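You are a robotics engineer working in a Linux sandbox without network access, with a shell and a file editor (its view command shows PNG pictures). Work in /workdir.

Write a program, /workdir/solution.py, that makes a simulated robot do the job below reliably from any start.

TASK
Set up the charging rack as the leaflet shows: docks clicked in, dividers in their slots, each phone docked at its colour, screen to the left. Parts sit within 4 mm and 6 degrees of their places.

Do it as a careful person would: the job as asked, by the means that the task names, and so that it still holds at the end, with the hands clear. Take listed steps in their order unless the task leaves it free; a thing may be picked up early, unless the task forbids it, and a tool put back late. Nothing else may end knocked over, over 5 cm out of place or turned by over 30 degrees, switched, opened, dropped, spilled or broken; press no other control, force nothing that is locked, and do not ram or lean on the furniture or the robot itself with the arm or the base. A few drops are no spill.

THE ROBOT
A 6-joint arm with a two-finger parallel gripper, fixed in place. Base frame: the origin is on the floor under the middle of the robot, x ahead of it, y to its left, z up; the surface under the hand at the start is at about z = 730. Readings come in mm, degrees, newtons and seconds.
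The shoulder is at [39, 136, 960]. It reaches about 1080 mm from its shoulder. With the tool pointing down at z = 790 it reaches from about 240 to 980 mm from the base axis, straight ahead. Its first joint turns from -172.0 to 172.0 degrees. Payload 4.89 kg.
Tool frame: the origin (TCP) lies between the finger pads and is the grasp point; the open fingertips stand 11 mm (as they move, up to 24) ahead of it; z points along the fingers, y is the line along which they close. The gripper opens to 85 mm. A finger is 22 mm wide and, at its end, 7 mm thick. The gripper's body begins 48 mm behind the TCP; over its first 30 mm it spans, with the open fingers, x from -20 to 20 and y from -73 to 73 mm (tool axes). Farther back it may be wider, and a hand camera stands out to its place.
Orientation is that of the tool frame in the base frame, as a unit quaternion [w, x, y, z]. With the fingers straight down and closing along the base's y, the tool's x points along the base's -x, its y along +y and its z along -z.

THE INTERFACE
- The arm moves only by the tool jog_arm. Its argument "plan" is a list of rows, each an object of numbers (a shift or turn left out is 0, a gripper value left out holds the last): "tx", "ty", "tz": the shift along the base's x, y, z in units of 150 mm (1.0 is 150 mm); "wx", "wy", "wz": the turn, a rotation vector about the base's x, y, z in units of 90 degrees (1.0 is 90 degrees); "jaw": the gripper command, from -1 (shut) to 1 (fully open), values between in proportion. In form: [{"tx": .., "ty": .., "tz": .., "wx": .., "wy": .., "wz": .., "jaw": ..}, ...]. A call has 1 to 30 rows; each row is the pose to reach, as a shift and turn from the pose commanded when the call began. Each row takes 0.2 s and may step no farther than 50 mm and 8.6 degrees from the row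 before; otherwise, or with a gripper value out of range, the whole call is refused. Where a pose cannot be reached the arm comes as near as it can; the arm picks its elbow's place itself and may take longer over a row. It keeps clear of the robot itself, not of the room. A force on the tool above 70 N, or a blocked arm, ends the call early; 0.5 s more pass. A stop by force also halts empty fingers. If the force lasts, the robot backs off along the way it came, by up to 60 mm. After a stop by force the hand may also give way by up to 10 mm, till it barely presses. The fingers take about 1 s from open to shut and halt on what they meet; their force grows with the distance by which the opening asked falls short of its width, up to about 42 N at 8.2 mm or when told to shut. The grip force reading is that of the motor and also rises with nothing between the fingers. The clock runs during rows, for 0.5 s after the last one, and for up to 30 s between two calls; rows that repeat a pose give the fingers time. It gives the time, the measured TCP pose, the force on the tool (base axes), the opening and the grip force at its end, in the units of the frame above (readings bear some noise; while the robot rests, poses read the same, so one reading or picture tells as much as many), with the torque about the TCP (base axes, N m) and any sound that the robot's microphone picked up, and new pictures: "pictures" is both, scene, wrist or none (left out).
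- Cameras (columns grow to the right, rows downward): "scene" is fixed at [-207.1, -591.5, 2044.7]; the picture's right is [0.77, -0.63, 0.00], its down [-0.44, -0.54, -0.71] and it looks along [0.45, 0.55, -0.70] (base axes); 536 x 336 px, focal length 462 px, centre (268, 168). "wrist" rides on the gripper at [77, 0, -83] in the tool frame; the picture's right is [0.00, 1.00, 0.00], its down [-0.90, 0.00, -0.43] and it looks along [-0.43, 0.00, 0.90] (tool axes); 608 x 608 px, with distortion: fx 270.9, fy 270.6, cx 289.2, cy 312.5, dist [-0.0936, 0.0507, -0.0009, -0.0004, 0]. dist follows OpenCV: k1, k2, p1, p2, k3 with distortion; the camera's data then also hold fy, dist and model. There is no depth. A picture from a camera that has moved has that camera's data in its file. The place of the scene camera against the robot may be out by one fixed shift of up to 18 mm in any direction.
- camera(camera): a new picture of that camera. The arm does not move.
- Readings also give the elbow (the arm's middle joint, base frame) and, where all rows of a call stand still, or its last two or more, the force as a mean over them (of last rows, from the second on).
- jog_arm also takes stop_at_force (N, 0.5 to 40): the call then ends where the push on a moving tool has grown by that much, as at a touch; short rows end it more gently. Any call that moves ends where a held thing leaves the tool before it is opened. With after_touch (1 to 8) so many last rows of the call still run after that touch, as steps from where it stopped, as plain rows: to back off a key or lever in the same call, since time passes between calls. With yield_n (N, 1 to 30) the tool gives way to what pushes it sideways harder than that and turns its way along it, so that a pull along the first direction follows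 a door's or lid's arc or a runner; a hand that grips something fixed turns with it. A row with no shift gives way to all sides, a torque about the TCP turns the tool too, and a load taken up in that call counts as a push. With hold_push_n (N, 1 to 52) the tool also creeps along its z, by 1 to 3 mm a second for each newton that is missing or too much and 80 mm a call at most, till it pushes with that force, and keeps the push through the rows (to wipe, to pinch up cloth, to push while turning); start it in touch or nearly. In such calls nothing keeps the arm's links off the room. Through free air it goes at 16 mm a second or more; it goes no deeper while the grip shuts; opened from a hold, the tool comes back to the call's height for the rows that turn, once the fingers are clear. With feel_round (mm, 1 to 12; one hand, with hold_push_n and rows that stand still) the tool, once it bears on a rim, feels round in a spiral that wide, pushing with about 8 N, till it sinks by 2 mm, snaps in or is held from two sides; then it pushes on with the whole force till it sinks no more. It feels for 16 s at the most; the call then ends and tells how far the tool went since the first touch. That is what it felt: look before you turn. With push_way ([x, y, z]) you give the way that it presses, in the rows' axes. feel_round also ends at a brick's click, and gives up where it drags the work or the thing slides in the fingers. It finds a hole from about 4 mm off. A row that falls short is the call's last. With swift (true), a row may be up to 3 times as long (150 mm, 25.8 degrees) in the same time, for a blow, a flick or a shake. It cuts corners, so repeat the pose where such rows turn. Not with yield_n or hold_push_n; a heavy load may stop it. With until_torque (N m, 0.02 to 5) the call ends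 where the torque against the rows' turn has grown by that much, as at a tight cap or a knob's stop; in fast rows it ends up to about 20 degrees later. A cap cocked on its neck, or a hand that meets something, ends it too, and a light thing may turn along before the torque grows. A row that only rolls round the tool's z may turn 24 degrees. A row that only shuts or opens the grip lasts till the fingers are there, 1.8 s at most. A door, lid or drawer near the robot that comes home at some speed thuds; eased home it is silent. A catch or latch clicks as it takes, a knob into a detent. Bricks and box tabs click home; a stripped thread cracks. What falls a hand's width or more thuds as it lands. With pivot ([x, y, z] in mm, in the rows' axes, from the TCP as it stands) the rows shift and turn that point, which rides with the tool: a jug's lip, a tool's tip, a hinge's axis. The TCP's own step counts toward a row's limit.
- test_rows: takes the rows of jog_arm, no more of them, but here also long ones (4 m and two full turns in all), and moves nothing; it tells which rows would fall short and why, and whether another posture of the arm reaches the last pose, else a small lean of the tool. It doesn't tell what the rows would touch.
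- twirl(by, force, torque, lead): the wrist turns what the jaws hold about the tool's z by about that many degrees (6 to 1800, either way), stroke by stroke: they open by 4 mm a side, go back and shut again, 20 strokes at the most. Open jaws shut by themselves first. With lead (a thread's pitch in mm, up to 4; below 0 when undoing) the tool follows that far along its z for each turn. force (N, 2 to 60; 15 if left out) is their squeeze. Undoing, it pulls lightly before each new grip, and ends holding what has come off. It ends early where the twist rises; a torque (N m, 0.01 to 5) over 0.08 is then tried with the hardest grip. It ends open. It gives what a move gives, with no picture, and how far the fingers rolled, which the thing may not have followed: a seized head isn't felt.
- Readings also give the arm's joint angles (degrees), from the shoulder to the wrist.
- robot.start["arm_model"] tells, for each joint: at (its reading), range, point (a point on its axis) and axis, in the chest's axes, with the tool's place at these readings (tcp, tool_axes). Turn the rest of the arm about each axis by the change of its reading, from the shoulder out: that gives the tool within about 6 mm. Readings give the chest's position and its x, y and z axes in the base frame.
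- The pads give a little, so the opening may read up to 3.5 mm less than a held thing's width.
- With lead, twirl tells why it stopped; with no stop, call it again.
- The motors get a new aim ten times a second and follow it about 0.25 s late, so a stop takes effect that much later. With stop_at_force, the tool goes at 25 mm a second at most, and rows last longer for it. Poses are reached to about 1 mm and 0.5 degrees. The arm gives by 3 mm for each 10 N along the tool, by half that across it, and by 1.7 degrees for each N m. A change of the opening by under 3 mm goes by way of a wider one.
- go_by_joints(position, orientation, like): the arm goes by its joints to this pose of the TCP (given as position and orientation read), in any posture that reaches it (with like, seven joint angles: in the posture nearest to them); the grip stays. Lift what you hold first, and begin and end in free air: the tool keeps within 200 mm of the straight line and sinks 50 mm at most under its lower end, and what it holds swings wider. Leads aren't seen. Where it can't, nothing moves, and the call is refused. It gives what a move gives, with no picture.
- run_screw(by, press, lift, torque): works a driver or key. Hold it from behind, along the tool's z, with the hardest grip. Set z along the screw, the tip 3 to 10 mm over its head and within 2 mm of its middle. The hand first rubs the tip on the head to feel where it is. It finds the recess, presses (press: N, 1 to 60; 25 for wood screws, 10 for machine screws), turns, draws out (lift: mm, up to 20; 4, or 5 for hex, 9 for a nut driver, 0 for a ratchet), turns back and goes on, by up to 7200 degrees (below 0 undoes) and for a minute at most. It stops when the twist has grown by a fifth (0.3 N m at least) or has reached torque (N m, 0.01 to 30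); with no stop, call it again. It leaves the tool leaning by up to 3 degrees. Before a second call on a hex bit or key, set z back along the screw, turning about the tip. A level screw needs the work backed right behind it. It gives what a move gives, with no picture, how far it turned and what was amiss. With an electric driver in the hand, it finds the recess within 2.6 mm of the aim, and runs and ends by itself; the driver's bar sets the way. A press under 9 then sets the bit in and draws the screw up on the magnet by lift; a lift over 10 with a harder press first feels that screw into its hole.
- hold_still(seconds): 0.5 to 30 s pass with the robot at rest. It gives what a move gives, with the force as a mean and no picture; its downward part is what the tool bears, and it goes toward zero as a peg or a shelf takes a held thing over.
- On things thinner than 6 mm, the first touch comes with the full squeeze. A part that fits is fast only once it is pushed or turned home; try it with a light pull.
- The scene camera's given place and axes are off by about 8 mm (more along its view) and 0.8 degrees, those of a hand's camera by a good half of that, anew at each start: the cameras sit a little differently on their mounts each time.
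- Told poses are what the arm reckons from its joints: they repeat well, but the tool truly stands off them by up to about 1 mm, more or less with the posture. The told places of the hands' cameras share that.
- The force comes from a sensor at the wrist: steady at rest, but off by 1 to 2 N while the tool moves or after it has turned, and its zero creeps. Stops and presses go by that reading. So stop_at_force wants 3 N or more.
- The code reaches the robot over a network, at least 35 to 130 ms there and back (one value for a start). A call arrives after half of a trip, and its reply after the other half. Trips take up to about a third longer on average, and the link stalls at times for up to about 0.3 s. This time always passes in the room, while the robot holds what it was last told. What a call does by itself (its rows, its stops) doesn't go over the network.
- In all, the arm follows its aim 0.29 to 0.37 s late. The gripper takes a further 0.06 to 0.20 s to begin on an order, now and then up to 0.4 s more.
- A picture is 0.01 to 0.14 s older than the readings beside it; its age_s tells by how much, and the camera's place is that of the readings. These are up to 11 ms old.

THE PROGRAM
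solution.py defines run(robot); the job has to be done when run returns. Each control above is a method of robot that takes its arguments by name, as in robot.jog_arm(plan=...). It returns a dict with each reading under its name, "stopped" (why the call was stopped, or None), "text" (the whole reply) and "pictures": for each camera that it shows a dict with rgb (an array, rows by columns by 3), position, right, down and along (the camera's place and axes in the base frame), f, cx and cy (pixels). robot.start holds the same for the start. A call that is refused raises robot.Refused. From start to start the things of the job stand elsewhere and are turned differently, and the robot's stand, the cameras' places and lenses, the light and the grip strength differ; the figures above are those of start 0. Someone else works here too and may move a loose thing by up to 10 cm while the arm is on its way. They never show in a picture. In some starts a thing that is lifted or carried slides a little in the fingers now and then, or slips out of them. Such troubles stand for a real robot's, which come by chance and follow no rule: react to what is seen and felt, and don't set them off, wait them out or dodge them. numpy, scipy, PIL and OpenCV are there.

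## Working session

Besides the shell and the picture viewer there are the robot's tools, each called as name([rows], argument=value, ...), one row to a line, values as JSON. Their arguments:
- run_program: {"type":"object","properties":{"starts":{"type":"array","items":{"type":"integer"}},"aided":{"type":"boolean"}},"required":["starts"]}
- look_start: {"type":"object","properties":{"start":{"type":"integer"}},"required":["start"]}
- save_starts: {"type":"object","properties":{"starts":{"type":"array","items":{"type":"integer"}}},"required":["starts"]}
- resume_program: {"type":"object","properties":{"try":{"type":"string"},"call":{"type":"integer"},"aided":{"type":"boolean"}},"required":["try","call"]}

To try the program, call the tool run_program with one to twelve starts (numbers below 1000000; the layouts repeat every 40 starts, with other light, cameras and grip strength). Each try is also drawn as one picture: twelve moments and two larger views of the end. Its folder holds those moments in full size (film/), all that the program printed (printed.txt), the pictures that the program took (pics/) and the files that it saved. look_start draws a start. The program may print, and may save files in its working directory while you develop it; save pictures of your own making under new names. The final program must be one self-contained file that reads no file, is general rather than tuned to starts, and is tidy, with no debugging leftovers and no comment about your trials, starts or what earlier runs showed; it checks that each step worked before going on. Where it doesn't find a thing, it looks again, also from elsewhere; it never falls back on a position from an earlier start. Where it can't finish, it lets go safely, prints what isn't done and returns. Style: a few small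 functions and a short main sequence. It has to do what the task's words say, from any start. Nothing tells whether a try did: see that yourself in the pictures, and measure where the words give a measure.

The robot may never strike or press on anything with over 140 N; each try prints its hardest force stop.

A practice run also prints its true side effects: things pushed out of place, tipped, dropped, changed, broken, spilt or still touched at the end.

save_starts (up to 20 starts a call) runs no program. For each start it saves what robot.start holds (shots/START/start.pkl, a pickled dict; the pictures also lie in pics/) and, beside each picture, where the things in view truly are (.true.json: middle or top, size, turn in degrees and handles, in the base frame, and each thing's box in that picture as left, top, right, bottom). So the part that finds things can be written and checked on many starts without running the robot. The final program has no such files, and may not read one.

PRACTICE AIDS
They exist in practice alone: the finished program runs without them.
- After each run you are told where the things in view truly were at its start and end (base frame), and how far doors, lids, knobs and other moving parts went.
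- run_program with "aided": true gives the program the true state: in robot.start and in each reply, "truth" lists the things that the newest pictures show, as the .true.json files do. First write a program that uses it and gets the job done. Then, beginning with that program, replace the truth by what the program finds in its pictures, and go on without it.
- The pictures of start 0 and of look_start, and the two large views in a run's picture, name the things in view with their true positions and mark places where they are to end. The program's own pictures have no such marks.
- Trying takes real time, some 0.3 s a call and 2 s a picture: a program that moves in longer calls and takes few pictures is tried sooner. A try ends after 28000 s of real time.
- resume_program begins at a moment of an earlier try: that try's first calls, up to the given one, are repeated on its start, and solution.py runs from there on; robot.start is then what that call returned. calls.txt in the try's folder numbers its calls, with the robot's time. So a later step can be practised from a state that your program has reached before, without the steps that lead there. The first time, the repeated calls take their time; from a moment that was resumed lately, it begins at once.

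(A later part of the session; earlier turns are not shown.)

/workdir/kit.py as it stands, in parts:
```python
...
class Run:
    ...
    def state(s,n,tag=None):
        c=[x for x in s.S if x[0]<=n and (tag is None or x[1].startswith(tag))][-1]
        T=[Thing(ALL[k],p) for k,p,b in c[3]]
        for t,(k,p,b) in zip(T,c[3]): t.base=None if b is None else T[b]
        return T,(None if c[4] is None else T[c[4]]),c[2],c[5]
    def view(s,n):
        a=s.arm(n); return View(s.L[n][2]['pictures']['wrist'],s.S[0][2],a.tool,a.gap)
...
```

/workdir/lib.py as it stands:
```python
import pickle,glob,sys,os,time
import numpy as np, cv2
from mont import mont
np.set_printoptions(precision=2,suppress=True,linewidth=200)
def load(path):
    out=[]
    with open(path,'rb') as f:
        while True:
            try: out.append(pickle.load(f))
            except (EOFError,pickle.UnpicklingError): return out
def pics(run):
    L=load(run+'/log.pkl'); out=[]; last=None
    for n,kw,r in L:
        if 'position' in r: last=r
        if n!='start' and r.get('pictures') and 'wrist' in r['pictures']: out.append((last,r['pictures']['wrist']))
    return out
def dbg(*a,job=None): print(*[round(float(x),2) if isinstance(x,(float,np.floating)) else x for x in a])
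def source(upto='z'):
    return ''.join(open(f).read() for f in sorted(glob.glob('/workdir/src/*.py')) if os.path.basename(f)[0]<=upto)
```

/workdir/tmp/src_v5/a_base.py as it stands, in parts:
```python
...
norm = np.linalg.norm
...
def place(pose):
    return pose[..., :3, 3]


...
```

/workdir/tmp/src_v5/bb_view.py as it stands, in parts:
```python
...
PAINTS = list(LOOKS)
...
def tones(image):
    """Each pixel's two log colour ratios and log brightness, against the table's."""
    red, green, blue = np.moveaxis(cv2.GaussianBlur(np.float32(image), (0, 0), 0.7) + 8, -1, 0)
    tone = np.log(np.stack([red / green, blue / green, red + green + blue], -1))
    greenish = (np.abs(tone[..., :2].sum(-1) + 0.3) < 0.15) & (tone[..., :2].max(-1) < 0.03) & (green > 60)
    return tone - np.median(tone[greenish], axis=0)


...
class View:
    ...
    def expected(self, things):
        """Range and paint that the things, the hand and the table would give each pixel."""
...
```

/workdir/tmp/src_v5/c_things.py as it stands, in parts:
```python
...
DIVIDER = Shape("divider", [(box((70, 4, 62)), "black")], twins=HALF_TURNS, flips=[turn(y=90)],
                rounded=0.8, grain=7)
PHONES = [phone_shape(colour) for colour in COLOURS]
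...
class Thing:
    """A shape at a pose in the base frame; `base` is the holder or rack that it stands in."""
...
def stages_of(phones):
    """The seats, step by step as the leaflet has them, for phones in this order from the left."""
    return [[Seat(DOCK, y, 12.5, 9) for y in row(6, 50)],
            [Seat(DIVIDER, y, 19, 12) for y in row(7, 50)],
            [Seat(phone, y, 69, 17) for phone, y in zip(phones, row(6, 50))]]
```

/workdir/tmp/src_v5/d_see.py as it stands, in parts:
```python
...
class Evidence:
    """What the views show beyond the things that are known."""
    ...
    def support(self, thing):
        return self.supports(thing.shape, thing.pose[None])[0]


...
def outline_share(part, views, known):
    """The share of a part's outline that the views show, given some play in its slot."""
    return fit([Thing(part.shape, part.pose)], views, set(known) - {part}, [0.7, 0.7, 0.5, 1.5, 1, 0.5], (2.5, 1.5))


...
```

```bash
cd /workdir; cat src/d_see.py; cat dev.py
```

```text
# ---------------------------------------------------------------- finding things

class Evidence:
    """What the views show beyond the things that are known."""

    def __init__(self, views, known):
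        self.layers = []
        for view in views:
            depth, paint = view.expected(known)
            self.layers.append((view, depth, np.take_along_axis(view.like, paint.astype(int)[None], 0)[0]))

    def gains(self, points, paints):
        """For each view: which points it shows, and how much better the paints suit them."""
        weights = np.where(paints == PAINTS.index("glass"), 0.3, 1)
        for view, depth, before in self.layers:
            pixels = view.pixels(points)
            seen = view.inside(pixels)
            u, v = np.moveaxis(np.where(seen[..., None], pixels + 0.5, 0).astype(int), -1, 0)
            seen &= norm(points - view.eye, axis=-1) < depth[v, u] + 2
            yield view, seen, weights * np.tanh(np.float32(view.like[paints, v, u] - before[v, u]) / CLEARLY)

    def weigh(self, shape, poses):
        """For each pose of the shape: the pixels that speak for it less those against it,
        and the pixels that have a say."""
        spots, areas, paints = shape.spots
        points, areas = mapped(poses, spots), areas @ np.swapaxes(poses[:, :3, :3], 1, 2)
        net, voting = 0.0, 0.0
        for view, seen, gain in self.gains(points, paints):
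            back = view.eye - points
            size = seen * np.maximum((areas * back).sum(-1), 0) / norm(back, axis=-1) ** 3 * view.focal.prod()
            net, voting = net + (size * gain).sum(-1), voting + (size * (0.8 * np.abs(gain) + 0.2)).sum(-1)
        return net, voting

    def seeds(self, shape, heights, area, count):
        """Separate points in `area`, a box, where the views agree on the shape's paint."""
        spans = [np.arange(-reach, reach, 4.0) + middle for middle, reach in zip(place(area)[:2], extent(area))]
        grid = np.stack(np.meshgrid(*spans, heights, indexing="ij"), -1)
        votes = [(seen * gain, seen) for _, seen, gain in self.gains(grid, shape.paints[0])]
        score = sum(vote for vote, _ in votes) / (sum(seen for _, seen in votes) + 0.25 * len(votes) + 0.25)
        score = ndimage.gaussian_filter(np.maximum(score, 0) ** 2, (shape.size.max() / 50,) * 2 + (0,))
        peaks = (score == ndimage.maximum_filter(score, (19, 19, 99))) & (score > 0.01)
        return grid[peaks][np.argsort(-score[peaks])[:count]]

    def climb(self, shape, poses, spread, keep=1, rounds=14, brood=20):
        """The best thing that small random steps from the `keep` best of `poses` lead to."""
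        chance = np.random.default_rng(0)
        poses = np.array(poses)
        poses = poses[np.argsort(-self.weigh(shape, poses)[0])[:keep]]
        for scale in np.geomspace(1, 0.1, rounds):
            steps = chance.normal(size=(brood, len(poses), 6)) * spread * scale
            steps *= chance.random(steps.shape) < 0.6
            steps[0] = 0
            trials = stepped(poses, steps)
            if spread[2]:
                trials = above_table(shape, trials)
            score = self.weigh(shape, trials.reshape(-1, 4, 4))[0].reshape(brood, -1)
            poses = trials[score.argmax(0), np.arange(len(poses))]
        return Thing(shape, poses[score.max(0).argmax()])

    def worth(self, thing):
        return self.weigh(thing.shape, thing.pose[None])[0][0]

    def supports(self, shape, poses):
        """For each pose: from 1, where all pixels speak for the shape, to -1, where all speak against it."""
        net, voting = self.weigh(shape, poses)
        return net / (voting + 50)

    def support(self, thing):
        return self.supports(thing.shape, thing.pose[None])[0]


def stepped(poses, steps):
    """The poses, turned about their own places and shifted; both in the base's axes."""
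    moved = turn(*np.moveaxis(steps[..., 3:], -1, 0)) @ poses
    moved[..., :3, 3] = place(poses) + steps[..., :3]
    return moved


def above_table(shape, poses):
    """The poses, raised where the shape would sink into the table."""
    poses[..., 2, 3] += np.maximum(TABLE - mapped(poses, shape.corners)[..., 2].min(-1), 0)
    return poses


def outline(view, thing, others):
    """The visible points of the thing's outline, their outward directions and their paints."""
    points, a, b, index = thing.shape.edges
    radius, paints = thing.shape.rounded * (index == 0), thing.shape.paints[index]
    points, a, b = mapped(thing.pose, points), a @ thing.pose[:3, :3].T, b @ thing.pose[:3, :3].T
    back = view.eye - points
    outward = unit(np.cross(np.cross(a, b), back))
    outward *= np.sign((outward * (a + b)).sum(1))[:, None]
    keep = (a * back).sum(1) * (b * back).sum(1) < 0
    points, outward = (points + radius[:, None] * outward)[keep], outward[keep]
    own = thing.solids[int(thing.shape.rounded > 0):]
    seen = view.sees(points, np.concatenate([others, own])) & view.sees(points + 1.5 * outward, others)
    return points[seen], outward[seen], np.cross(a, b)[keep][seen], paints[keep][seen]


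def match_edges(view, thing, others, span):
    """Finds the thing's outline in the picture, up to `span` mm from where it is expected.
    Gives the points in the thing's frame, their pixels and the edges' normals there."""
    points, outward, along, paints = outline(view, thing, others)
    at = view.pixels(points)
    tangent = unit(view.pixels(points + along) - at)
    normal = view.pixels(points + outward) - at
    normal -= tangent * (normal * tangent).sum(1)[:, None]
    reach = np.clip(span * norm(normal, axis=1), 1.5, 14)[:, None]
    normal = unit(normal)
    ticks = np.arange(-17, 17.1, 0.5)
    lines = (at[:, None] + ticks[:, None] * normal[:, None])[None] + np.multiply.outer([-1, 0, 1], tangent)[:, :, None]
    v, u = lines[..., 1], lines[..., 0]
    sample = functools.partial(ndimage.map_coordinates, output=float, order=1)
    colour = np.stack([sample(view.image[..., k], [v, u]).mean(0) for k in range(3)], -1)
    own = sample(view.like, [np.broadcast_to(paints[:, None], u[1].shape), v[1], u[1]])
    slope = norm(ndimage.gaussian_filter1d(colour, 1.5, axis=1, order=1), axis=2)
    leaves = np.clip((np.roll(own, 4, axis=1) - np.roll(own, -4, axis=1)) / CLEARLY, 0.02, 1)
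    peak = (slope >= np.roll(slope, 1, axis=1)) & (slope > np.roll(slope, -1, axis=1)) & (np.abs(ticks) <= reach)
    score = peak * np.sqrt(slope) * leaves * np.exp(-(ticks / reach) ** 2)
    best, rows = score.argmax(1), np.arange(len(points))
    low, top, high = (slope[rows, best + k] for k in (-1, 0, 1))
    offset = ticks[best] + 0.25 * (low - high) / np.minimum(low - 2 * top + high, -1e-6)
    found = (score[rows, best] > 0.2) & (top > 2.5)
    return mapped(inv(thing.pose), points[found]), (at + offset[:, None] * normal)[found], normal[found], len(points)


def misfits(view, pose, match):
    points, pixels, normals, _ = match
    return ((view.pixels(mapped(pose, points)) - pixels) * normals).sum(1)


def softened(errors, scale):
    """Errors whose squares add up to a cost that outliers hardly raise."""
    return np.sign(errors) * np.sqrt(np.log1p((errors / scale) ** 2))


def fit(things, views, known, slack, spans=(4, 2.5, 1.5), frame=None):
    """Moves the things, as one body, onto their edges in the views. `slack` tells how far
    they are likely to be off along and about the axes of `frame`, by default the first's own.
    Gives the share of the outline that matches in the end."""
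    frame = things[0].pose if frame is None else frame
    starts, step = [thing.pose for thing in things], np.zeros(6)

    def poses(step):
        return [frame @ nudge(step * slack) @ inv(frame) @ start for start in starts]

    def errors(step):
        moved = poses(step)
        return np.concatenate([misfits(view, moved[k], match) for view, k, match in matches])

    for span in spans:
        matches = [(view, k, match_edges(view, thing, solids_of(set(known) - {thing}), span))
                   for view in views for k, thing in enumerate(things)]
        trust = np.sqrt(40 / (40 + len(errors(step))))
        step = least_squares(lambda step: np.r_[trust * softened(errors(step), 0.25 * span + 0.3), step], step).x
        for thing, pose in zip(things, poses(step)):
            thing.pose = pose
    return (np.abs(errors(step)) < 1).sum() / (sum(match[3] for _, _, match in matches) + 3)


def calibrate(rack, views, known):
    """Fits the rack's pose together with the camera's seat on the hand, and gives the latter."""
    start, step = rack.pose, np.zeros(12)

    def errors(step):
        rack.pose = start @ nudge(step[:6] * [9, 9, 9, 0.2, 0.2, 3])
        for view in views:
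            view.pose = view.told @ nudge(step[6:] * [5, 5, 5, 0.5, 0.5, 0.5])
        return np.concatenate([misfits(view, rack.pose, match) for view, match in zip(views, matches)])

    for spans in ((6, 3, 2), None, None):
        matches = []
        for view in views:
            seen = Thing(RACK, rack.pose)
            if spans:
                seen = Evidence([view], []).climb(RACK, [rack.pose], (8, 8, 0, 0, 0, 1))
                fit([seen], [view], known, [5, 5, 5, 0.5, 0.5, 1], spans)
            matches.append(match_edges(view, seen, solids_of(set(known) - {rack}), 1.5))
        step = least_squares(lambda step: np.r_[softened(errors(step), 3 if spans else 0.7), step], step).x
        left = errors(step)
    dbg('calibrated', step[6:] * [5, 5, 5, 0.5, 0.5, 0.5], step_of(rack.pose), np.median(np.abs(left)), len(left))
    return inv(views[0].told) @ views[0].pose


def standing(evidence, shape, height, spins, around):
    """Likely things of this shape that stand flat, with their origin at `height`."""
    offsets = list(itertools.product((-20, 20), range(-90, 91, 30), [0]))
    return [evidence.climb(shape, [shift(*seed) @ turn(z=spin) @ shift(*offset)
                                   for spin in spins for offset in offsets], (12, 12, 0, 0, 0, 6), keep=2)
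            for seed in evidence.seeds(shape, [height], box((900, 900, 1), around), 8)]


def find_rack(view):
    """The rack, or None."""
    evidence = Evidence([view], [])
    found = standing(evidence, RACK, TABLE + 21, range(-30, 31, 15), place(view.tool) + [100, 0, 0])
    rack = max(found, key=evidence.support, default=None)
    if rack is None or evidence.support(rack) < 0.45:
        return None
    dbg('rack', evidence.support(rack))
    return rack if fit([rack], [view], [], [8, 8, 8, 0.5, 0.5, 3], (8, 5, 3, 2)) > 0.3 else None


def read_labels(views, rack):
    """The phones' shapes in the order of the rack's colour labels, from the left."""
    labels = mapped(rack.pose, place(RACK.boxes[-6:]))
    paints = np.array([[phone.paints[0]] for phone in PHONES])
    match = sum(seen * gain for _, seen, gain in Evidence(views, []).gains(labels, paints))
    return [PHONES[k] for k in linear_sum_assignment(match.T, maximize=True)[1]]


def stock(evidence, shape, poses):
    """For each pose of a holder: how well the views support the better half of its parts, and their shapes."""
    spots = (poses[:, None] @ shape.places).reshape(-1, 4, 4)
    supports = {part: evidence.supports(part, spots).reshape(len(poses), -1) for part in set(shape.parts)}
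    for table in np.stack([supports[part] for part in shape.parts], -1):
        places, parts = linear_sum_assignment(table, maximize=True)
        yield np.sort(table[places, parts])[len(places) // 2:].mean(), [shape.parts[k] for k in parts]


def find_holder(views, known, shape, around):
    """The holder of this shape followed by the parts that stand in it, or None."""
    evidence = Evidence(views, known)
    found = [holder.pose for holder in standing(evidence, shape, TABLE + 18, range(0, 180, 15), around)]
    if not found:
        return None
    poses = (np.array(found)[:, None, None] @ shift(y=np.arange(-24, 25, 4)) @ turn(z=[[0], [180]])).reshape(-1, 4, 4)
    merits, shapes = zip(*stock(evidence, shape, poses))
    merits = np.c_[merits, evidence.supports(shape, poses)]
    best = merits.sum(1).argmax()
    dbg('holder', merits[best].round(2).tolist())
    if merits[best].min() < 0.3:
        return None
    holder = Thing(shape, poses[best])
    parts = [Thing(part, holder.pose @ spot, holder) for part, spot in zip(shapes[best], shape.places)]
    dbg('stock', *[PAINTS[part.shape.paints[0]][0] + '%.1f' % evidence.support(part) for part in parts])
    group = [holder, *(part for part in parts if evidence.support(part) > 0.6 * merits[best, 0])]
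    fit(group, views, [*known, *group], [4, 4, 0.3, 0.1, 0.1, 2], (6, 4, 2.5, 1.5))
    return group


def facings(views, known, phone):
    """For each of the phone's flips: the pixels on its dark features that are dark, less those of its colour."""
    poses, others = phone.pose @ phone.shape.flips, solids_of(set(known) - {phone})
    points, areas = mapped(poses, FEATURES[:, :3]), FEATURES[:, 3:] @ np.swapaxes(poses[:, :3, :3], 1, 2)
    points, areas, net = points.reshape(-1, 3), areas.reshape(-1, 3), np.zeros(points[..., 0].size)
    for view in views:
        # Seen at a low angle the glass is a mirror, so such views count for little.
        slant = dot(unit(areas), unit(view.eye - points))
        seen = view.sees(points, others) & (slant > 0)
        u, v = np.rint(view.pixels(points[seen])).astype(int).T
        like = np.float32(view.like[:, v, u])
        dark = like[[PAINTS.index("glass"), PAINTS.index("black")]].max(0) - like[phone.shape.paints[0]]
        size = norm(areas, axis=1) * slant ** 3 * view.focal.prod() / norm(view.eye - points, axis=1) ** 2
        net[seen] += size[seen] * np.tanh(dark / CLEARLY)
    return net.reshape(len(poses), -1).sum(1)


def screen_lead(views, known, phone):
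    """How much better the phone fits the views facing as it does than turned round."""
    return facings(views, known, phone) @ [1, 0, 0, -1]


def face(views, known, group):
    """Turns the phone holder and its phones, which all face one way, to where the views show the screens."""
    lead = sum(screen_lead(views, known, phone) for phone in group[1:])
    dbg('stock facing', lead)
    for thing in group:
        thing.pose = thing.pose @ turn(z=180 * (lead < 0))


def follow_holder(views, known, group):
    """Moves a holder and the parts in it to where the views show them."""
    evidence, holder = Evidence(views, set(known) - set(group)), group[0]
    span = range(-120, 121, 20)
    poses = [shift(x, y) @ holder.pose @ turn(z=spin) for x in span for y in span for spin in (-30, -15, 0, 15, 30)]
    starts = [thing.pose for thing in group]
    options = []
    for pose in (holder.pose, evidence.climb(holder.shape, poses, (12, 12, 0, 0, 0, 6), keep=3).pose):
        for thing, start in zip(group, starts):
            thing.pose = pose @ inv(starts[0]) @ start
        fit([holder], views, known, [4, 6, 0.1, 0.05, 0.05, 2], (10, 6, 3, 2))
        options.append(holder.pose @ inv(starts[0]))
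    move = max([np.eye(4), *options], key=lambda move: sum(
        evidence.worth(Thing(thing.shape, move @ start)) for thing, start in zip(group, starts)))
    for thing, start in zip(group, starts):
        thing.pose = move @ start
    dbg('followed', step_of(inv(starts[0]) @ holder.pose))


def levelled(shape, pose):
    """The pose, tipped so that one of its axes is upright, and on the table if it is nearly there."""
    axis = np.abs(pose[2, :3]).argmax()
    pose = placed_at(turn(*righting(pose[:3, axis] * np.sign(pose[2, axis]))) @ pose, place(pose))
    height = lowest(pose @ shape.solids) - TABLE
    return shift(z=-height) @ pose if height < 7 else pose


def is_level(part):
    return np.abs(part.pose[2, :3]).max() > 0.9999


def fit_loose(part, views, known, tilt):
    """Fits a part that lies about; `tilt` tells how far it may be turned unless it lies level."""
    slack = [3, 3, 0.3, 0.03, 0.03, 4] if is_level(part) else [2, 2, 2, tilt, tilt, tilt]
    return fit([part], views, known, slack, frame=shift(*place(part.pose)))


def outline_share(part, views, known):
    """The share of a part's outline that the views show, given some play in its slot."""
    return fit([Thing(part.shape, part.pose)], views, set(known) - {part}, [0.7, 0.7, 0.5, 1.5, 1, 0.5], (2.5, 1.5))


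def sighted(evidence, shape, area):
    """Things of this shape, turned any way, that the colours suggest in `area`."""
    chance = np.random.default_rng(1)
    for seed in evidence.seeds(shape, TABLE + np.array([4, 15, 30, 50, 75]), area, 12):
        steps = np.c_[chance.normal(size=(600, 3)) * shape.size.max() / [7, 7, 14],
                      Rotation.random(600, rng=chance).as_rotvec(degrees=True)]
        sides = np.repeat([np.eye(4), turn(x=90), turn(x=-90), turn(y=90)], 150, axis=0)
        level = turn(z=chance.uniform(0, 360, 600)) @ sides
        on_table = shift(*(seed + steps[:, :3] / 2)[:, :2].T) @ level
        on_top = shift(*(seed + steps[:, :3] * [1.5, 1.5, 0]).T) @ level
        poses = above_table(shape, np.concatenate([stepped(shift(*seed), steps), on_table, on_top]))
        yield evidence.climb(shape, poses, (5, 5, 3, 12, 12, 12), 8)


def can_rest(part, known):
    """Whether the part's core is clear of the known things, and it lies on one of them or on the table."""
    core = part.solids[None, :1] @ box((1, 1, 1))
    inside = collides(core, solids_of(known), -1)[0]
    touches = collides(part.solids[None], solids_of(thing for thing in known if thing.shape is not LEAFLET), 5)[0]
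    return not inside and (touches or lowest(part.solids) < TABLE + 6)


def find_loose(views, known, shape, area, hints):
    """The likeliest part of this shape: one of `hints` or one that lies in `area`. None if there is none."""
    evidence, merits, shares = Evidence(views, known), {}, {}

    def judge(part):
        """Notes the part's merit and tells whether it is beyond doubt."""
        if evidence.support(part) < (0.1 if part.base else 0.35):
            return False
        shares[part] = outline_share(part, views, known) if part.base else fit_loose(part, views, known, 6)
        if not can_rest(part, known):
            return False
        merits[part] = shares[part] * evidence.worth(part) * (1.3 if part.base else 1.15 if is_level(part) else 1)
        dbg('candidate', place(part.pose), shares[part], evidence.support(part), evidence.worth(part))
        return shares[part] * evidence.support(part) > 0.55 and evidence.worth(part) > 1200

    certain = any(map(judge, itertools.chain(hints, sighted(evidence, shape, area))))
    leaders = sorted(merits, key=merits.get, reverse=True)[:1 if certain else 2]
    for pose in (part.pose @ flip for part in leaders if not part.base for flip in shape.flips):
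        free = evidence.climb(shape, above_table(shape, np.array([pose] * 3)), (3, 3, 2, 8, 8, 8), 3)
        judge(Thing(shape, levelled(shape, free.pose)))
        judge(free)
    dbg('loose', shape.name, np.sort(list(merits.values()))[::-1][:6].round())
    best = max((part for part in merits if shares[part] > 0.35 and merits[part] > 100), key=merits.get, default=None)
    if best and shape in PHONES and not best.base:
        dbg('flips', facings(views, known, best))
        best.pose = best.pose @ shape.flips[facings(views, known, best).argmax()]
    return best


def find_leaflets(views, known, around):
    """The leaflets, which lean back on their stands."""
    span = range(-720, 721, 40)
    poses = [shift(around[0] + x, around[1] + y, TABLE) @ turn(y=28) for x in span for y in span if abs(x) < 450]
    leaflets = []
    for _ in range(3):
        evidence = Evidence(views, known + leaflets)
        foot = evidence.climb(LEAFLET_FOOT, poses, (20, 20, 0, 0, 0, 3), keep=4)
        if evidence.support(foot) > 0.4:
            leaflets.append(Thing(LEAFLET, foot.pose))
            fit(leaflets[-1:], views, known, [8, 8, 0.1, 0.02, 0.1, 1], (12, 8, 5, 3), shift(*place(foot.pose)))
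    return leaflets


def support_of(views, thing, known):
    return Evidence(views, set(known) - {thing}).support(thing)


# ---------------------------------------------------------------- development wrapper
import pickle as _pickle, time as _time, traceback as _tb, sys as _sys, os as _os
_run = run
class _Recorder:
    def __init__(s, robot, replay=None):
        s.r=robot; s.Refused=robot.Refused; s.replay=replay or []; s.n=0
        s.f=open('log.pkl','wb')
        s.start=s.replay[0][2] if s.replay else robot.start
        _pickle.dump(('start',{},s.start),s.f)
    def __getattr__(s,name):
        def call(**kw):
            s.n+=1
            rep=s.replay[s.n][2] if s.n<len(s.replay) else getattr(s.r,name)(**kw)
            if s.n<len(s.replay) and s.replay[s.n][0]!=name: raise RuntimeError('replay out of step at %d'%s.n)
            _pickle.dump((name,kw,rep),s.f); s.f.flush()
            _REC['last']=rep if 'time' in rep else _REC.get('last'); _REC['n']=s.n
            return rep
        return call
_REC={}
def _load(path):
    out=[]
    with open(path,'rb') as f:
        while True:
            try: out.append(_pickle.load(f))
            except EOFError: return out
_DF=[]
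_SF=[]
def dbg(*a,job=None):
    if job is not None:
        if not _SF: _SF.append(open('state.pkl','wb'))
        A=[RACK,DOCK,DIVIDER,LEAFLET,*PHONES,HOLDERS[0],HOLDERS[2],HOLDERS[1]]; T=job.things
        _pickle.dump((_REC.get('n'),a[0],job.arm.mount,[(A.index(t.shape),t.pose,T.index(t.base) if t.base in T else None) for t in T],T.index(job.held) if job.held in T else None,job.grasp and tuple(job.grasp)),_SF[0]); _SF[0].flush()
    if not _DF: _DF.append(open(_os.environ.get('DBG','debug.txt'),'w'))
    np.set_printoptions(precision=2,suppress=True,linewidth=200)
    print(f"[{_REC.get('n')} t={(_REC.get('last') or {}).get('time')} cpu={_time.process_time():.0f}]",*[round(float(x),2) if isinstance(x,(float,np.floating)) else x for x in a],file=_DF[0],flush=True)
ROUNDS=6
_DROPS=None
if _DROPS:
    ROUNDS=10
    _carry=Job.carry; _DS={}
    def _dropping(self,end):
        if 'rng' not in _DS:
            _DS['rng']=rng=np.random.default_rng(int(abs(self.rack.pose[:3,3].sum()*1000)))
            _DS['plan']={k:set(rng.choice(6,n,replace=False).tolist()) for k,n in zip(('dock','divider','phone'),_DROPS)}
        kind=self.held.shape.name.split()[-1]; k=sum(bool(s.part) for s in self.seats if s.shape.name.endswith(kind))
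        if k in _DS['plan'][kind]:
            _DS['plan'][kind].remove(k)
            load = inv(self.arm.tool) @ shift(z=[[0], [-SLIDE / 2], [-SLIDE]]) @ self.held.solids
            stops=self.space(self.held).route(self.arm.tool, end, np.concatenate([hand_boxes(self.arm.gap), *load]), 9)
            poses=[self.arm.tool]; marks=[]
            for s in stops: poses+=list(self.arm.reach.line(poses[-1],s,10)); marks.append(len(poses)-1)
            j=int(np.clip(_DS['rng'].uniform(-0.15,1.05),0,1)*(len(poses)-1))
            self.arm.go(*[poses[m] for m in marks if m<j],poses[j])
            self.arm.grip(self.grasp.width+5); self.arm.grip(self.grasp.width-10)
            dbg('EMULATED DROP',kind,j/len(poses),place(self.arm.tool))
            self.check_hold()
        _carry(self,end)
    Job.carry=_dropping
_RESUME=None
def run(robot):
    replay=_load(_RESUME[0])[:_RESUME[1]+1] if _RESUME else None
    _run(_Recorder(robot,replay))
```

```bash
cd /workdir; cat kit.py; echo ------; cat tmp/g4.py; echo ------; cat tmp/l5.py; echo -----; cat tmp/ed.py; cat tmp/p7.py; ls runs | tail -50; cat py
```

```text
import sys; sys.path.insert(0,'/workdir')
from lib import *
exec(compile(source(os.environ.get('UPTO','y')),'SRC','exec'))
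def views(run,mount=np.eye(4),which=None):
    a=Arm.__new__(Arm); out=[]
    P=pics(run)
    for last,p in (P if which is None else [P[k] for k in which]):
        a.take(last); out.append(View(p,mount,a.tool,a.gap))
    return out
def draw(view,things,scale=1,crop=None,known=None):
    im=cv2.resize(view.image[...,::-1].astype(np.uint8),None,fx=scale,fy=scale,interpolation=cv2.INTER_CUBIC)
    for t in things:
        p=outline(view,t,solids_of(set(known or things)-{t}))[0]
        for u,v in view.pixels(p): cv2.circle(im,(int(((u+.5)*scale-.5)*16),int(((v+.5)*scale-.5)*16)),10,(255,0,255),-1,cv2.LINE_AA,4)
    return im if crop is None else im[int(crop[1]*scale):int(crop[3]*scale),int(crop[0]*scale):int(crop[2]*scale)]
def around_crop(view,things,point,size=70,out=300,known=None):
    s=out/(2*size); im=draw(view,things,s,known=known); u,v=(view.pixels(np.array(point,float))*s).astype(int)
    im=cv2.copyMakeBorder(im,out,out,out,out,cv2.BORDER_CONSTANT); u=np.clip(u,-out//2,im.shape[1]-2*out+out//2); v=np.clip(v,-out//2,im.shape[0]-2*out+out//2)
    return im[v+out-out//2:v+out+out//2,u+out-out//2:u+out+out//2]
def classes(v):
    pal=np.array([(150,200,150),(40,90,140),(160,140,130),(255,255,255),(120,120,120),(0,0,0),(60,0,60),(0,0,255),(255,0,0),(0,160,0),(0,255,255),(255,0,160),(0,128,255)],np.uint8)
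    c=v.like[:12].argmax(0); c[v.like[:12].max(0)<0]=12; return pal[c]
ALL=[RACK,DOCK,DIVIDER,LEAFLET,*PHONES,HOLDERS[0],HOLDERS[2],HOLDERS[1]]
def pack(things): return [(ALL.index(t.shape),t.pose) for t in things]
def unpack(rows): return [Thing(ALL[k],p) for k,p in rows]
class Run:
    def __init__(s,name):
        s.dir=name if os.path.isdir(name) else glob.glob('runs/*'+name)[-1]
        s.L=load(s.dir+'/log.pkl'); s.S=load(s.dir+'/state.pkl'); s.reach=Reach(s.L[0][2])
    def arm(s,n):
        a=Arm.__new__(Arm); a.clicked=True; a.reach=s.reach
        while 'position' not in s.L[n][2]: n-=1
        a.take(s.L[n][2]); return a
    def state(s,n,tag=None):
        c=[x for x in s.S if x[0]<=n and (tag is None or x[1].startswith(tag))][-1]
        T=[Thing(ALL[k],p) for k,p,b in c[3]]
        for t,(k,p,b) in zip(T,c[3]): t.base=None if b is None else T[b]
        return T,(None if c[4] is None else T[c[4]]),c[2],c[5]
    def view(s,n):
        a=s.arm(n); return View(s.L[n][2]['pictures']['wrist'],s.S[0][2],a.tool,a.gap)
    def shots(s,a,b): return [n for n in range(a,min(b+1,len(s.L))) if s.L[n][0]=='camera']
    def truth(s,n): return s.L[n][2].get('truth') or []
------
import os; os.environ['UPTO']='z'
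from kit import *
import kit
kit.dbg=lambda *a,**k:None
np.set_printoptions(precision=2,suppress=True,linewidth=200)
def report(views,known,c):
    for v in views:
        ev=Evidence([v],known); p=mapped(c.pose,[(x,0,z) for x in(-20,0,20) for z in (0,12,24)]); ok=v.sees(p,solids_of(known)); uv=v.pixels(p[ok]).round().astype(int)
        print('  %.2f %6.0f'%(ev.support(c),ev.worth(c)),'cos %.2f'%(unit(v.eye-place(c.pose))@c.pose[:3,1]),np.median(tones(v.image)[uv[:,1],uv[:,0]],0) if ok.any() else '', 'share %.2f'%outline_share(c,[v],known))
    ev=Evidence(views,known); print('all',ev.support(c),ev.worth(c),outline_share(c,views,known))
R=Run('022_start93'); T=R.state(633,'reviewed')[0]; c=[t for t in T if t.shape is DIVIDER and abs(t.pose[1,3]-170)<3][0]
T=R.state(718,'reviewed')[0]
report([R.view(k) for k in R.shots(664,678)],T,c); del R
R=Run('022_start89'); T=R.state(361,'reviewed')[0]; T=[t for t in T if t.base or t.shape is not DIVIDER]
c=Thing(DIVIDER,shift(577,428.3,773)@turn(x=-50)); views=[R.view(k) for k in R.shots(336,353)]
print(fit_loose(c,views,T,3),step_of(c.pose)); report(views,T,c)
ev=Evidence(views,T); print(ev.seeds(DIVIDER, TABLE + np.array([4, 15, 30, 50, 75]), T[0].pose@WORK_AREA, 12).round().tolist()); del R
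R=Run('022_start57')
for n in range(607,790):
    g=[t for t in R.truth(n) if 'green' in t['name']]
    if g and R.L[n][0]=='camera': print(n,g[0]['centre'],g[0]['yaw'],g[0]['tilt'],g[0]['foot_top_z'])
------
# l5.py RUN:n:shape[:x:y:z] - find_loose on the nine views that end at call n
import os; os.environ['UPTO']='z'
from kit import *
import kit
np.set_printoptions(precision=1,suppress=True,linewidth=200)
V=os.environ.get('V')
def dbg(*a,job=None):
    if V: print('   ',*[round(float(x),2) if isinstance(x,(float,np.floating)) else x for x in a],flush=True)
kit.dbg=dbg
for arg in sys.argv[1:]:
    d,n,name,*p=arg.split(':'); R=Run(d); n=int(n); shape=[s for s in ALL if s.name.startswith(name)][0]
    later=[x[0] for x in R.S if x[1]=='reviewed' and x[0]>=n]
    T=R.state(later[0],'reviewed')[0] if later else R.state(n)[0]
    if not later:
        last=R.arm(R.S[-1][0]).tool; T.remove(min((t for t in T if t.shape is shape),key=lambda t:norm(place(t.pose)-place(last))))
    known=[t for t in T if not(t.shape is shape and t.base is None)]
    shots=R.shots(n-17,n); views=[R.view(k) for k in shots]; truth={tuple(t['centre']):t for k in shots for t in R.truth(k)}
    for _ in range(Counter([DOCK]*6+[DIVIDER]*7+PHONES)[shape]-sum(t.shape is shape for t in known)):
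        t0=time.time(); rack=known[0]; holders=[t for t in known if isinstance(t.shape,Holder)]
        hints=[Thing(shape,h.pose@s,h) for h in holders if shape in h.shape.parts for s in h.shape.places]+[Thing(shape,rack.pose@s.spot,rack) for s in sum(stages_of(PHONES),[]) if s.shape is shape]
        q=find_loose(views,known,shape,rack.pose@WORK_AREA,hints)
        if q:
            known.append(q); c=mapped(q.pose,(shape.corners.min(0)+shape.corners.max(0))/2)
            t=min([t for t in truth.values() if shape.name in t['name']],key=lambda t:norm(t['centre']-c))
            print(arg,'=>',c,'lean %.0f'%np.degrees(np.arccos(q.pose[2,2])),'based' if q.base else '','err',np.array(t['centre'])-c,t['tilt'],'%.0fs'%(time.time()-t0),flush=True)
        else: print(arg,'=> NONE','%.0fs'%(time.time()-t0),flush=True)
-----
def sub(f,a,b,cnt=1):
    t=open(f).read(); assert t.count(a)>=1,(f,a); open(f,'w').write(t.replace(a,b,cnt))
def between(f,a,b,new):
    t=open(f).read(); i=t.index(a); j=t.index(b,i) if b else len(t); open(f,'w').write(t[:i]+new+t[j:])
# p7.py RUN:n  - what choose() gives for the loose part in the state at call n, also after repeated failures
import os; os.environ['UPTO']='z'
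from kit import *
import kit
kit.dbg=lambda *a,**k:None
np.set_printoptions(precision=1,suppress=True,linewidth=200)
for arg in sys.argv[1:]:
    d,n=arg.split(':'); R=Run(d); T=R.state(int(n))[0]
    J=Job.__new__(Job); J.arm=R.arm(int(n)); J.rack=T[0]; J.things=T; J.holders=[t for t in T if isinstance(t.shape,Holder)]; J.stages=stages_of(PHONES); J.tried=[]; J.held=None
    for s in J.seats:
        s.part=next((t for t in T if t.base is T[0] and t.shape is s.shape and norm(place(t.pose)-place(T[0].pose@s.spot))<5),None)
    seat=next(s for s in J.seats if not s.part)
    for k in range(3):
        t0=time.time(); part,g,direct=J.choose(seat); tool=part.pose@g.skew@g.hold
        print(arg,part.shape.name,place(part.pose),direct,'%.0fs'%(time.time()-t0),turn_of(g.skew),g.width,g.opening,place(g.hold),'pick',R.reach.angles(tool),'put',R.reach.angles(g.goal@g.hold),'cost %.0f'%g.cost,flush=True)
        J.tried+=[tool @ box((2, 2, 2), (0, side * (g.opening / 2 + 3), tip_ahead(g.opening) - 5)) for side in (1, -1)]*2
015_start179
015_start201
015_start206
015_start242
015_start251
015_start263
015_start265
015_start271
016_start31
017_start47
017_start48
017_start60
017_start64
017_start70
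017_start71
017_start73
017_start76
018_start47
019_start49
019_start52
019_start53
019_start54
019_start55
019_start56
019_start58
019_start61
020_start125
020_start137
020_start62
020_start66
020_start67
020_start80
020_start83
020_start84
021_start107
021_start68
021_start69
021_start72
021_start74
021_start75
021_start78
021_start79
022_start101
022_start106
022_start159
022_start51
022_start57
022_start63
022_start89
022_start93
#!/bin/sh
cd /workdir; PYTHONPATH=/workdir:$PYTHONPATH exec python -W ignore "$@"
```

```bash
cd /workdir; cat > tmp/s1.py <<'E'
# seated dividers against empty seats in the reviews
import os; os.environ['UPTO']='z'
from kit import *
import kit
kit.dbg=lambda *a,**k:None
np.set_printoptions(precision=2,suppress=True,linewidth=200)
for name in sys.argv[1:]:
    R=Run(name)
    rev=[x[0] for x in R.S if x[1]=='reviewed']
    for n in rev:
        T=R.state(n,'reviewed')[0]; rack=T[0]
        seats=[rack.pose@s.spot for s in stages_of(PHONES)[1]]
        there=[next((t for t in T if t.shape is DIVIDER and norm(place(t.pose)-place(s))<4),None) for s in seats]
        if not any(there): continue
        shots=[]; k=n
        while len(shots)<9:
            if R.L[k][0]=='camera':
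                if shots and shots[-1]-k>4: break
                shots.append(k)
            k-=1
        views=[R.view(k) for k in shots]; out=[]
        for s,t in zip(seats,there):
            c=t or Thing(DIVIDER,s,rack); known=set(T)-{c}; ev=Evidence(views,known); L=ev.layers; per=[]
            pooled=ev.support(c)
            for l in L:
                ev.layers=[l]; per.append(ev.support(c))
            out.append('%s%5.2f/%5.2f/%.2f'%('*' if t else ' ',pooled,max(per),outline_share(c,views,known)))
        print(name,n,len(views),' | '.join(out),flush=True)
    del R
E
(timeout 560 ./py tmp/s1.py 022_start93 022_start89 022_start101 020_start62 > tmp/s1a.txt 2>&1 &) ; timeout 560 ./py tmp/s1.py 021_start68 021_start69 021_start72 021_start74 021_start75 019_start49 019_start52 > tmp/s1b.txt 2>&1; cat tmp/s1a.txt tmp/s1b.txt
```

```text
022_start93 339 9 * 0.45/ 0.82/0.51 |  -0.42/ 0.70/0.30 |  -0.55/ 0.22/0.15 |  -0.40/ 0.13/0.25 |  -0.03/ 0.68/0.19 |   0.29/ 0.79/0.20 |  -0.81/ 0.00/0.14
022_start93 470 5 * 0.39/ 0.67/0.52 | * 0.38/ 0.54/0.20 | * 0.45/ 0.73/0.11 | * 0.09/ 0.57/0.18 | * 0.39/ 0.67/0.17 | * 0.63/ 0.80/0.30 | * 0.18/ 0.62/0.24
022_start93 523 9 * 0.87/ 0.89/0.33 | * 0.75/ 0.86/0.38 | * 0.80/ 0.85/0.35 | * 0.80/ 0.84/0.33 | * 0.86/ 0.86/0.37 | * 0.86/ 0.86/0.57 | * 0.39/ 0.78/0.32
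022_start93 633 9 * 0.75/ 0.76/0.56 | * 0.72/ 0.72/0.27 | * 0.70/ 0.74/0.23 | * 0.47/ 0.73/0.11 | * 0.65/ 0.83/0.14 | * 0.52/ 0.88/0.19 | * 0.15/ 0.66/0.44
022_start93 718 9 * 0.84/ 0.87/0.49 | * 0.59/ 0.55/0.56 | * 0.83/ 0.84/0.46 | * 0.77/ 0.84/0.35 | * 0.55/ 0.61/0.35 | * 0.72/ 0.74/0.26 |   0.37/ 0.58/0.33
022_start93 772 9 * 0.84/ 0.87/0.47 | * 0.56/ 0.50/0.50 | * 0.84/ 0.86/0.39 | * 0.77/ 0.84/0.38 | * 0.53/ 0.64/0.29 | * 0.66/ 0.68/0.26 |   0.36/ 0.63/0.33
022_start93 826 9 * 0.83/ 0.86/0.47 | * 0.64/ 0.55/0.44 | * 0.84/ 0.86/0.46 | * 0.77/ 0.84/0.38 | * 0.63/ 0.65/0.40 | * 0.72/ 0.75/0.25 |   0.34/ 0.59/0.33
022_start93 880 9 * 0.84/ 0.87/0.50 | * 0.58/ 0.53/0.55 | * 0.81/ 0.87/0.43 | * 0.81/ 0.84/0.38 | * 0.57/ 0.64/0.33 | * 0.61/ 0.72/0.32 |   0.36/ 0.60/0.35
022_start93 934 9 * 0.85/ 0.88/0.46 | * 0.54/ 0.51/0.48 | * 0.83/ 0.86/0.49 | * 0.76/ 0.84/0.35 | * 0.59/ 0.64/0.35 | * 0.62/ 0.71/0.28 |   0.36/ 0.67/0.33
022_start93 988 9 * 0.83/ 0.87/0.49 | * 0.67/ 0.57/0.51 | * 0.83/ 0.86/0.48 | * 0.78/ 0.83/0.30 | * 0.54/ 0.59/0.29 | * 0.69/ 0.73/0.26 |   0.37/ 0.62/0.35
022_start93 1042 9 * 0.83/ 0.87/0.48 | * 0.57/ 0.48/0.53 | * 0.84/ 0.87/0.42 | * 0.74/ 0.83/0.29 | * 0.53/ 0.56/0.31 | * 0.60/ 0.67/0.29 |   0.37/ 0.65/0.35
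022_start93 1096 9 * 0.84/ 0.87/0.51 | * 0.55/ 0.47/0.52 | * 0.85/ 0.87/0.41 | * 0.76/ 0.84/0.31 | * 0.54/ 0.60/0.33 | * 0.64/ 0.70/0.23 |   0.33/ 0.66/0.37
022_start89 301 9 * 0.75/ 0.94/0.66 |  -0.60/ 0.11/0.26 |  -0.44/ 0.43/0.22 |  -0.23/ 0.30/0.39 |   0.25/ 0.58/0.14 |   0.09/ 0.71/0.35 |  -0.87/ 0.00/0.12
022_start89 361 9 * 0.68/ 0.84/0.60 |   0.20/ 0.50/0.14 |  -0.31/ 0.00/0.18 |  -0.19/ 0.08/0.26 |  -0.40/ 0.00/0.20 |  -0.49/ 0.00/0.20 |  -0.87/ 0.31/0.01
022_start89 435 9 * 0.88/ 0.91/0.62 |   0.73/ 0.88/0.20 |   0.17/ 0.56/0.11 |  -0.42/ 0.08/0.24 |  -0.28/ 0.32/0.21 |  -0.30/ 0.58/0.26 |  -0.88/ 0.00/0.12
022_start89 508 9 * 0.91/ 0.91/0.61 |   0.74/ 0.86/0.17 |   0.20/ 0.68/0.10 |  -0.41/ 0.13/0.25 |  -0.29/ 0.29/0.24 |  -0.30/ 0.51/0.21 |  -0.88/ 0.00/0.15
022_start89 582 9 * 0.90/ 0.92/0.60 |   0.82/ 0.88/0.30 |   0.22/ 0.69/0.12 |  -0.42/ 0.09/0.27 |  -0.32/ 0.25/0.24 |  -0.29/ 0.54/0.25 |  -0.88/ 0.00/0.12
022_start89 656 9 * 0.90/ 0.89/0.67 |   0.82/ 0.88/0.25 |   0.23/ 0.75/0.24 |  -0.34/ 0.09/0.25 |  -0.28/ 0.29/0.25 |  -0.32/ 0.50/0.21 |  -0.89/ 0.00/0.10
022_start89 730 9 * 0.92/ 0.91/0.65 |   0.81/ 0.89/0.17 |   0.09/ 0.42/0.12 |  -0.45/ 0.08/0.22 |  -0.32/ 0.23/0.24 |  -0.27/ 0.50/0.24 |  -0.86/ 0.00/0.13
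022_start89 776 9 * 0.79/ 0.82/0.62 |   0.57/ 0.75/0.18 |   0.07/ 0.40/0.13 |  -0.43/ 0.12/0.22 |  -0.19/ 0.29/0.25 | *-0.30/ 0.55/0.26 |  -0.87/ 0.00/0.11
022_start89 850 9 * 0.91/ 0.91/0.64 |   0.64/ 0.81/0.15 |   0.61/ 0.81/0.14 |   0.37/ 0.82/0.23 |  -0.09/ 0.23/0.10 | *-0.27/ 0.53/0.22 |  -0.87/ 0.00/0.11
021_start68 244 9 * 0.77/ 0.73/0.68 | * 0.82/ 0.80/0.49 |  -0.72/ 0.00/0.17 |  -0.53/ 0.02/0.29 |  -0.60/ 0.13/0.19 |  -0.47/ 0.62/0.34 |  -0.59/ 0.00/0.24
021_start68 345 5 * 0.74/ 0.73/0.71 | * 0.83/ 0.82/0.59 | * 0.62/ 0.79/0.54 | * 0.75/ 0.80/0.46 | * 0.86/ 0.82/0.33 | * 0.90/ 0.89/0.60 | * 0.91/ 0.92/0.69
021_start68 376 9 * 0.83/ 0.91/0.45 | * 0.61/ 0.71/0.37 | * 0.81/ 0.86/0.41 | * 0.87/ 0.89/0.60 | * 0.89/ 0.92/0.48 | * 0.91/ 0.90/0.64 | * 0.91/ 0.91/0.59
021_start68 511 7 * 0.50/ 0.55/0.52 | * 0.63/ 0.68/0.39 | * 0.45/ 0.66/0.51 | * 0.69/ 0.72/0.70 | * 0.73/ 0.73/0.20 | * 0.85/ 0.81/0.35 | * 0.84/ 0.85/0.58
021_start69 248 9 * 0.44/ 0.84/0.42 |  -0.53/ 0.00/0.26 |  -0.52/ 0.00/0.25 |  -0.59/ 0.19/0.27 |  -0.52/ 0.59/0.15 |  -0.17/ 0.79/0.34 |  -0.66/ 0.00/0.14
021_start69 372 5 * 0.44/ 0.74/0.48 | * 0.67/ 0.70/0.29 | * 0.61/ 0.56/0.34 | * 0.46/ 0.72/0.27 | * 0.76/ 0.73/0.26 | * 0.88/ 0.86/0.25 | * 0.81/ 0.91/0.41
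021_start69 403 9 * 0.77/ 0.88/0.43 | * 0.84/ 0.88/0.35 | * 0.82/ 0.85/0.46 | * 0.75/ 0.84/0.37 | * 0.70/ 0.72/0.26 | * 0.83/ 0.84/0.38 | * 0.83/ 0.91/0.51
021_start69 560 7 * 0.64/ 0.65/0.46 | * 0.61/ 0.68/0.41 | * 0.66/ 0.61/0.48 | * 0.61/ 0.63/0.13 | * 0.67/ 0.71/0.21 | * 0.81/ 0.79/0.28 | * 0.67/ 0.69/0.11
021_start72 295 9 * 0.68/ 0.82/0.56 | * 0.75/ 0.82/0.53 | * 0.81/ 0.88/0.79 | * 0.61/ 0.83/0.79 |  -0.36/ 0.00/0.27 |  -0.50/ 0.42/0.27 |  -0.79/ 0.00/0.31
021_start72 326 9 * 0.53/ 0.80/0.58 | * 0.71/ 0.74/0.76 | * 0.78/ 0.85/0.74 | * 0.65/ 0.81/0.76 |  -0.53/ 0.00/0.15 |  -0.37/ 0.29/0.34 |  -0.75/ 0.00/0.19
021_start72 392 5 * 0.33/ 0.79/0.60 | * 0.56/ 0.66/0.72 | * 0.64/ 0.60/0.79 | * 0.14/ 0.76/0.65 | * 0.69/ 0.68/0.62 | * 0.86/ 0.87/0.51 | * 0.87/ 0.92/0.80
021_start72 423 9 * 0.57/ 0.89/0.64 | * 0.88/ 0.93/0.78 | * 0.87/ 0.90/0.77 | * 0.83/ 0.93/0.79 | * 0.80/ 0.76/0.71 | * 0.85/ 0.87/0.64 | * 0.88/ 0.92/0.85
021_start72 548 7 * 0.76/ 0.81/0.49 | * 0.59/ 0.66/0.51 | * 0.65/ 0.60/0.60 | *-0.20/ 0.05/0.62 | * 0.80/ 0.74/0.53 | * 0.57/ 0.57/0.15 | * 0.71/ 0.68/0.56
021_start74 280 8 * 0.42/ 0.79/0.46 | * 0.72/ 0.75/0.39 | * 0.56/ 0.72/0.37 | * 0.61/ 0.67/0.23 |  -0.55/ 0.45/0.11 |  -0.40/ 0.53/0.32 |  -0.83/ 0.00/0.13
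021_start74 348 5 * 0.35/ 0.78/0.34 | * 0.76/ 0.72/0.46 | * 0.52/ 0.69/0.29 | * 0.44/ 0.63/0.23 | * 0.81/ 0.75/0.38 | * 0.75/ 0.89/0.50 | * 0.53/ 0.77/0.63
021_start74 379 9 * 0.73/ 0.89/0.33 | * 0.86/ 0.92/0.32 | * 0.80/ 0.90/0.27 | * 0.73/ 0.78/0.37 | * 0.81/ 0.75/0.37 | * 0.73/ 0.89/0.53 | * 0.61/ 0.82/0.52
021_start74 504 7 * 0.64/ 0.62/0.34 | * 0.65/ 0.66/0.32 | * 0.70/ 0.65/0.39 | * 0.69/ 0.73/0.37 | * 0.78/ 0.72/0.21 | * 0.36/ 0.36/0.35 | * 0.01/ 0.42/0.44
021_start75 285 9 * 0.51/ 0.82/0.61 | * 0.78/ 0.78/0.54 | * 0.84/ 0.88/0.48 | * 0.80/ 0.83/0.43 |  -0.70/ 0.32/0.21 |  -0.52/ 0.00/0.38 |  -0.86/ 0.00/0.25
021_start75 352 5 * 0.39/ 0.79/0.56 | * 0.76/ 0.78/0.47 | * 0.76/ 0.77/0.47 | * 0.77/ 0.80/0.46 | * 0.78/ 0.75/0.51 | * 0.85/ 0.89/0.49 | * 0.78/ 0.91/0.75
021_start75 405 9 * 0.64/ 0.82/0.57 | * 0.77/ 0.80/0.50 | * 0.86/ 0.89/0.55 | * 0.86/ 0.88/0.41 | * 0.87/ 0.89/0.54 | * 0.85/ 0.89/0.67 | * 0.73/ 0.80/0.79
021_start75 437 9 * 0.67/ 0.81/0.46 | * 0.83/ 0.82/0.57 | * 0.86/ 0.89/0.60 | * 0.86/ 0.86/0.53 | * 0.87/ 0.88/0.50 | * 0.85/ 0.90/0.59 | * 0.73/ 0.92/0.77
021_start75 587 7 * 0.77/ 0.81/0.65 | * 0.66/ 0.67/0.47 | * 0.74/ 0.68/0.55 | * 0.74/ 0.77/0.37 | * 0.80/ 0.74/0.24 | * 0.60/ 0.67/0.45 | * 0.33/ 0.53/0.59
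019_start52 238 9 * 0.65/ 0.84/0.59 | * 0.53/ 0.70/0.36 |  -0.64/ 0.24/0.25 |  -0.73/ 0.03/0.37 |  -0.68/ 0.38/0.26 |  -0.59/ 0.67/0.41 |  -0.84/ 0.00/0.23
019_start52 340 5 * 0.50/ 0.78/0.54 | * 0.62/ 0.72/0.38 | * 0.46/ 0.63/0.34 | * 0.41/ 0.49/0.28 | * 0.71/ 0.70/0.33 | * 0.79/ 0.84/0.41 | * 0.56/ 0.91/0.69
019_start52 454 5 * 0.80/ 0.82/0.47 | * 0.67/ 0.67/0.41 | * 0.71/ 0.67/0.60 | * 0.68/ 0.72/0.34 | * 0.80/ 0.73/0.12 | * 0.47/ 0.51/0.40 | *-0.02/ 0.56/0.41
```

```bash
cd /workdir; cat > tmp/g5.py <<'E'
# tones of seated dividers, per view, in several runs
import os; os.environ['UPTO']='z'
from kit import *
import kit
kit.dbg=lambda *a,**k:None
np.set_printoptions(precision=2,suppress=True,linewidth=200)
rows=[];grey=[]
for name in sys.argv[1:]:
    R=Run(name)
    rev=[x[0] for x in R.S if x[1]=='reviewed']
    got=0
    for n in rev:
        T=R.state(n,'reviewed')[0]; rack=T[0]
        D=[t for t in T if t.shape is DIVIDER and t.base is rack]
        if len(D)<6 or got>=2: continue
        got+=1
        for k in R.shots(n-16,n):
            v=R.view(k); tn=tones(v.image); depth,paint=v.expected(T)
            for p,store in (('black',rows),('grey',grey)):
                m=ndimage.binary_erosion(paint==PAINTS.index(p),iterations=3)
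                x=tn[m]
                if len(x): store.append(x[np.random.default_rng(0).choice(len(x),max(1,len(x)//20))])
    del R
np.savez('tmp/tones.npz',black=np.concatenate(rows),grey=np.concatenate(grey))
for nm,x in (('black',np.concatenate(rows)),('grey',np.concatenate(grey))):
    print(nm,len(x))
    for a in np.arange(-2,0.6,0.2):
        s=x[(x[:,2]>=a)&(x[:,2]<a+0.2)]
        if len(s)>10: print('  %.1f'%a,'%.3f'%(len(s)/len(x)),np.percentile(s[:,0],[16,50,84]).round(3).tolist(),np.percentile(s[:,1],[16,50,84]).round(3).tolist())
E
timeout 560 ./py tmp/g5.py 022_start93 021_start68 021_start69 021_start72 021_start74 021_start75 021_start78 021_start79 019_start52 019_start53 019_start54 019_start55 2>&1 | sed 's/\([0-9]\.[0-9][0-9][0-9]\)[0-9]*/\1/g'
```

```text
black 37750
  -2.0 0.017 [0.117, 0.188, 0.308] [0.007, 0.048, 0.089]
  -1.8 0.090 [0.12, 0.16, 0.243] [0.019, 0.055, 0.086]
  -1.6 0.179 [0.107, 0.153, 0.217] [0.034, 0.066, 0.096]
  -1.4 0.181 [0.102, 0.146, 0.21] [0.052, 0.083, 0.111]
  -1.2 0.183 [0.094, 0.135, 0.201] [0.064, 0.093, 0.12]
  -1.0 0.178 [0.091, 0.122, 0.174] [0.074, 0.103, 0.13]
  -0.8 0.114 [0.075, 0.108, 0.142] [0.084, 0.11, 0.136]
  -0.6 0.035 [0.077, 0.102, 0.125] [0.097, 0.116, 0.137]
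  -0.4 0.012 [0.056, 0.084, 0.124] [0.101, 0.121, 0.164]
  -0.2 0.005 [0.056, 0.077, 0.117] [0.102, 0.12, 0.139]
  -0.0 0.002 [0.039, 0.07, 0.092] [0.066, 0.119, 0.131]
  0.2 0.001 [0.01, 0.05, 0.064] [0.06, 0.118, 0.129]
grey 28585
  -2.0 0.002 [0.098, 0.133, 0.157] [0.063, 0.088, 0.118]
  -1.8 0.005 [0.093, 0.132, 0.191] [0.042, 0.077, 0.11]
  -1.6 0.017 [0.081, 0.114, 0.164] [0.058, 0.091, 0.119]
  -1.4 0.048 [0.08, 0.104, 0.15] [0.074, 0.102, 0.127]
  -1.2 0.089 [0.084, 0.107, 0.156] [0.075, 0.105, 0.13]
  -1.0 0.143 [0.083, 0.104, 0.136] [0.078, 0.11, 0.135]
  -0.8 0.204 [0.081, 0.1, 0.121] [0.09, 0.115, 0.139]
  -0.6 0.177 [0.085, 0.099, 0.117] [0.106, 0.122, 0.139]
  -0.4 0.171 [0.077, 0.097, 0.113] [0.109, 0.123, 0.134]
  -0.2 0.120 [0.083, 0.1, 0.111] [0.113, 0.126, 0.135]
  -0.0 0.024 [0.077, 0.1, 0.11] [0.103, 0.124, 0.135]
  0.2 0.001 [0.033, 0.058, 0.081] [0.108, 0.127, 0.132]
```

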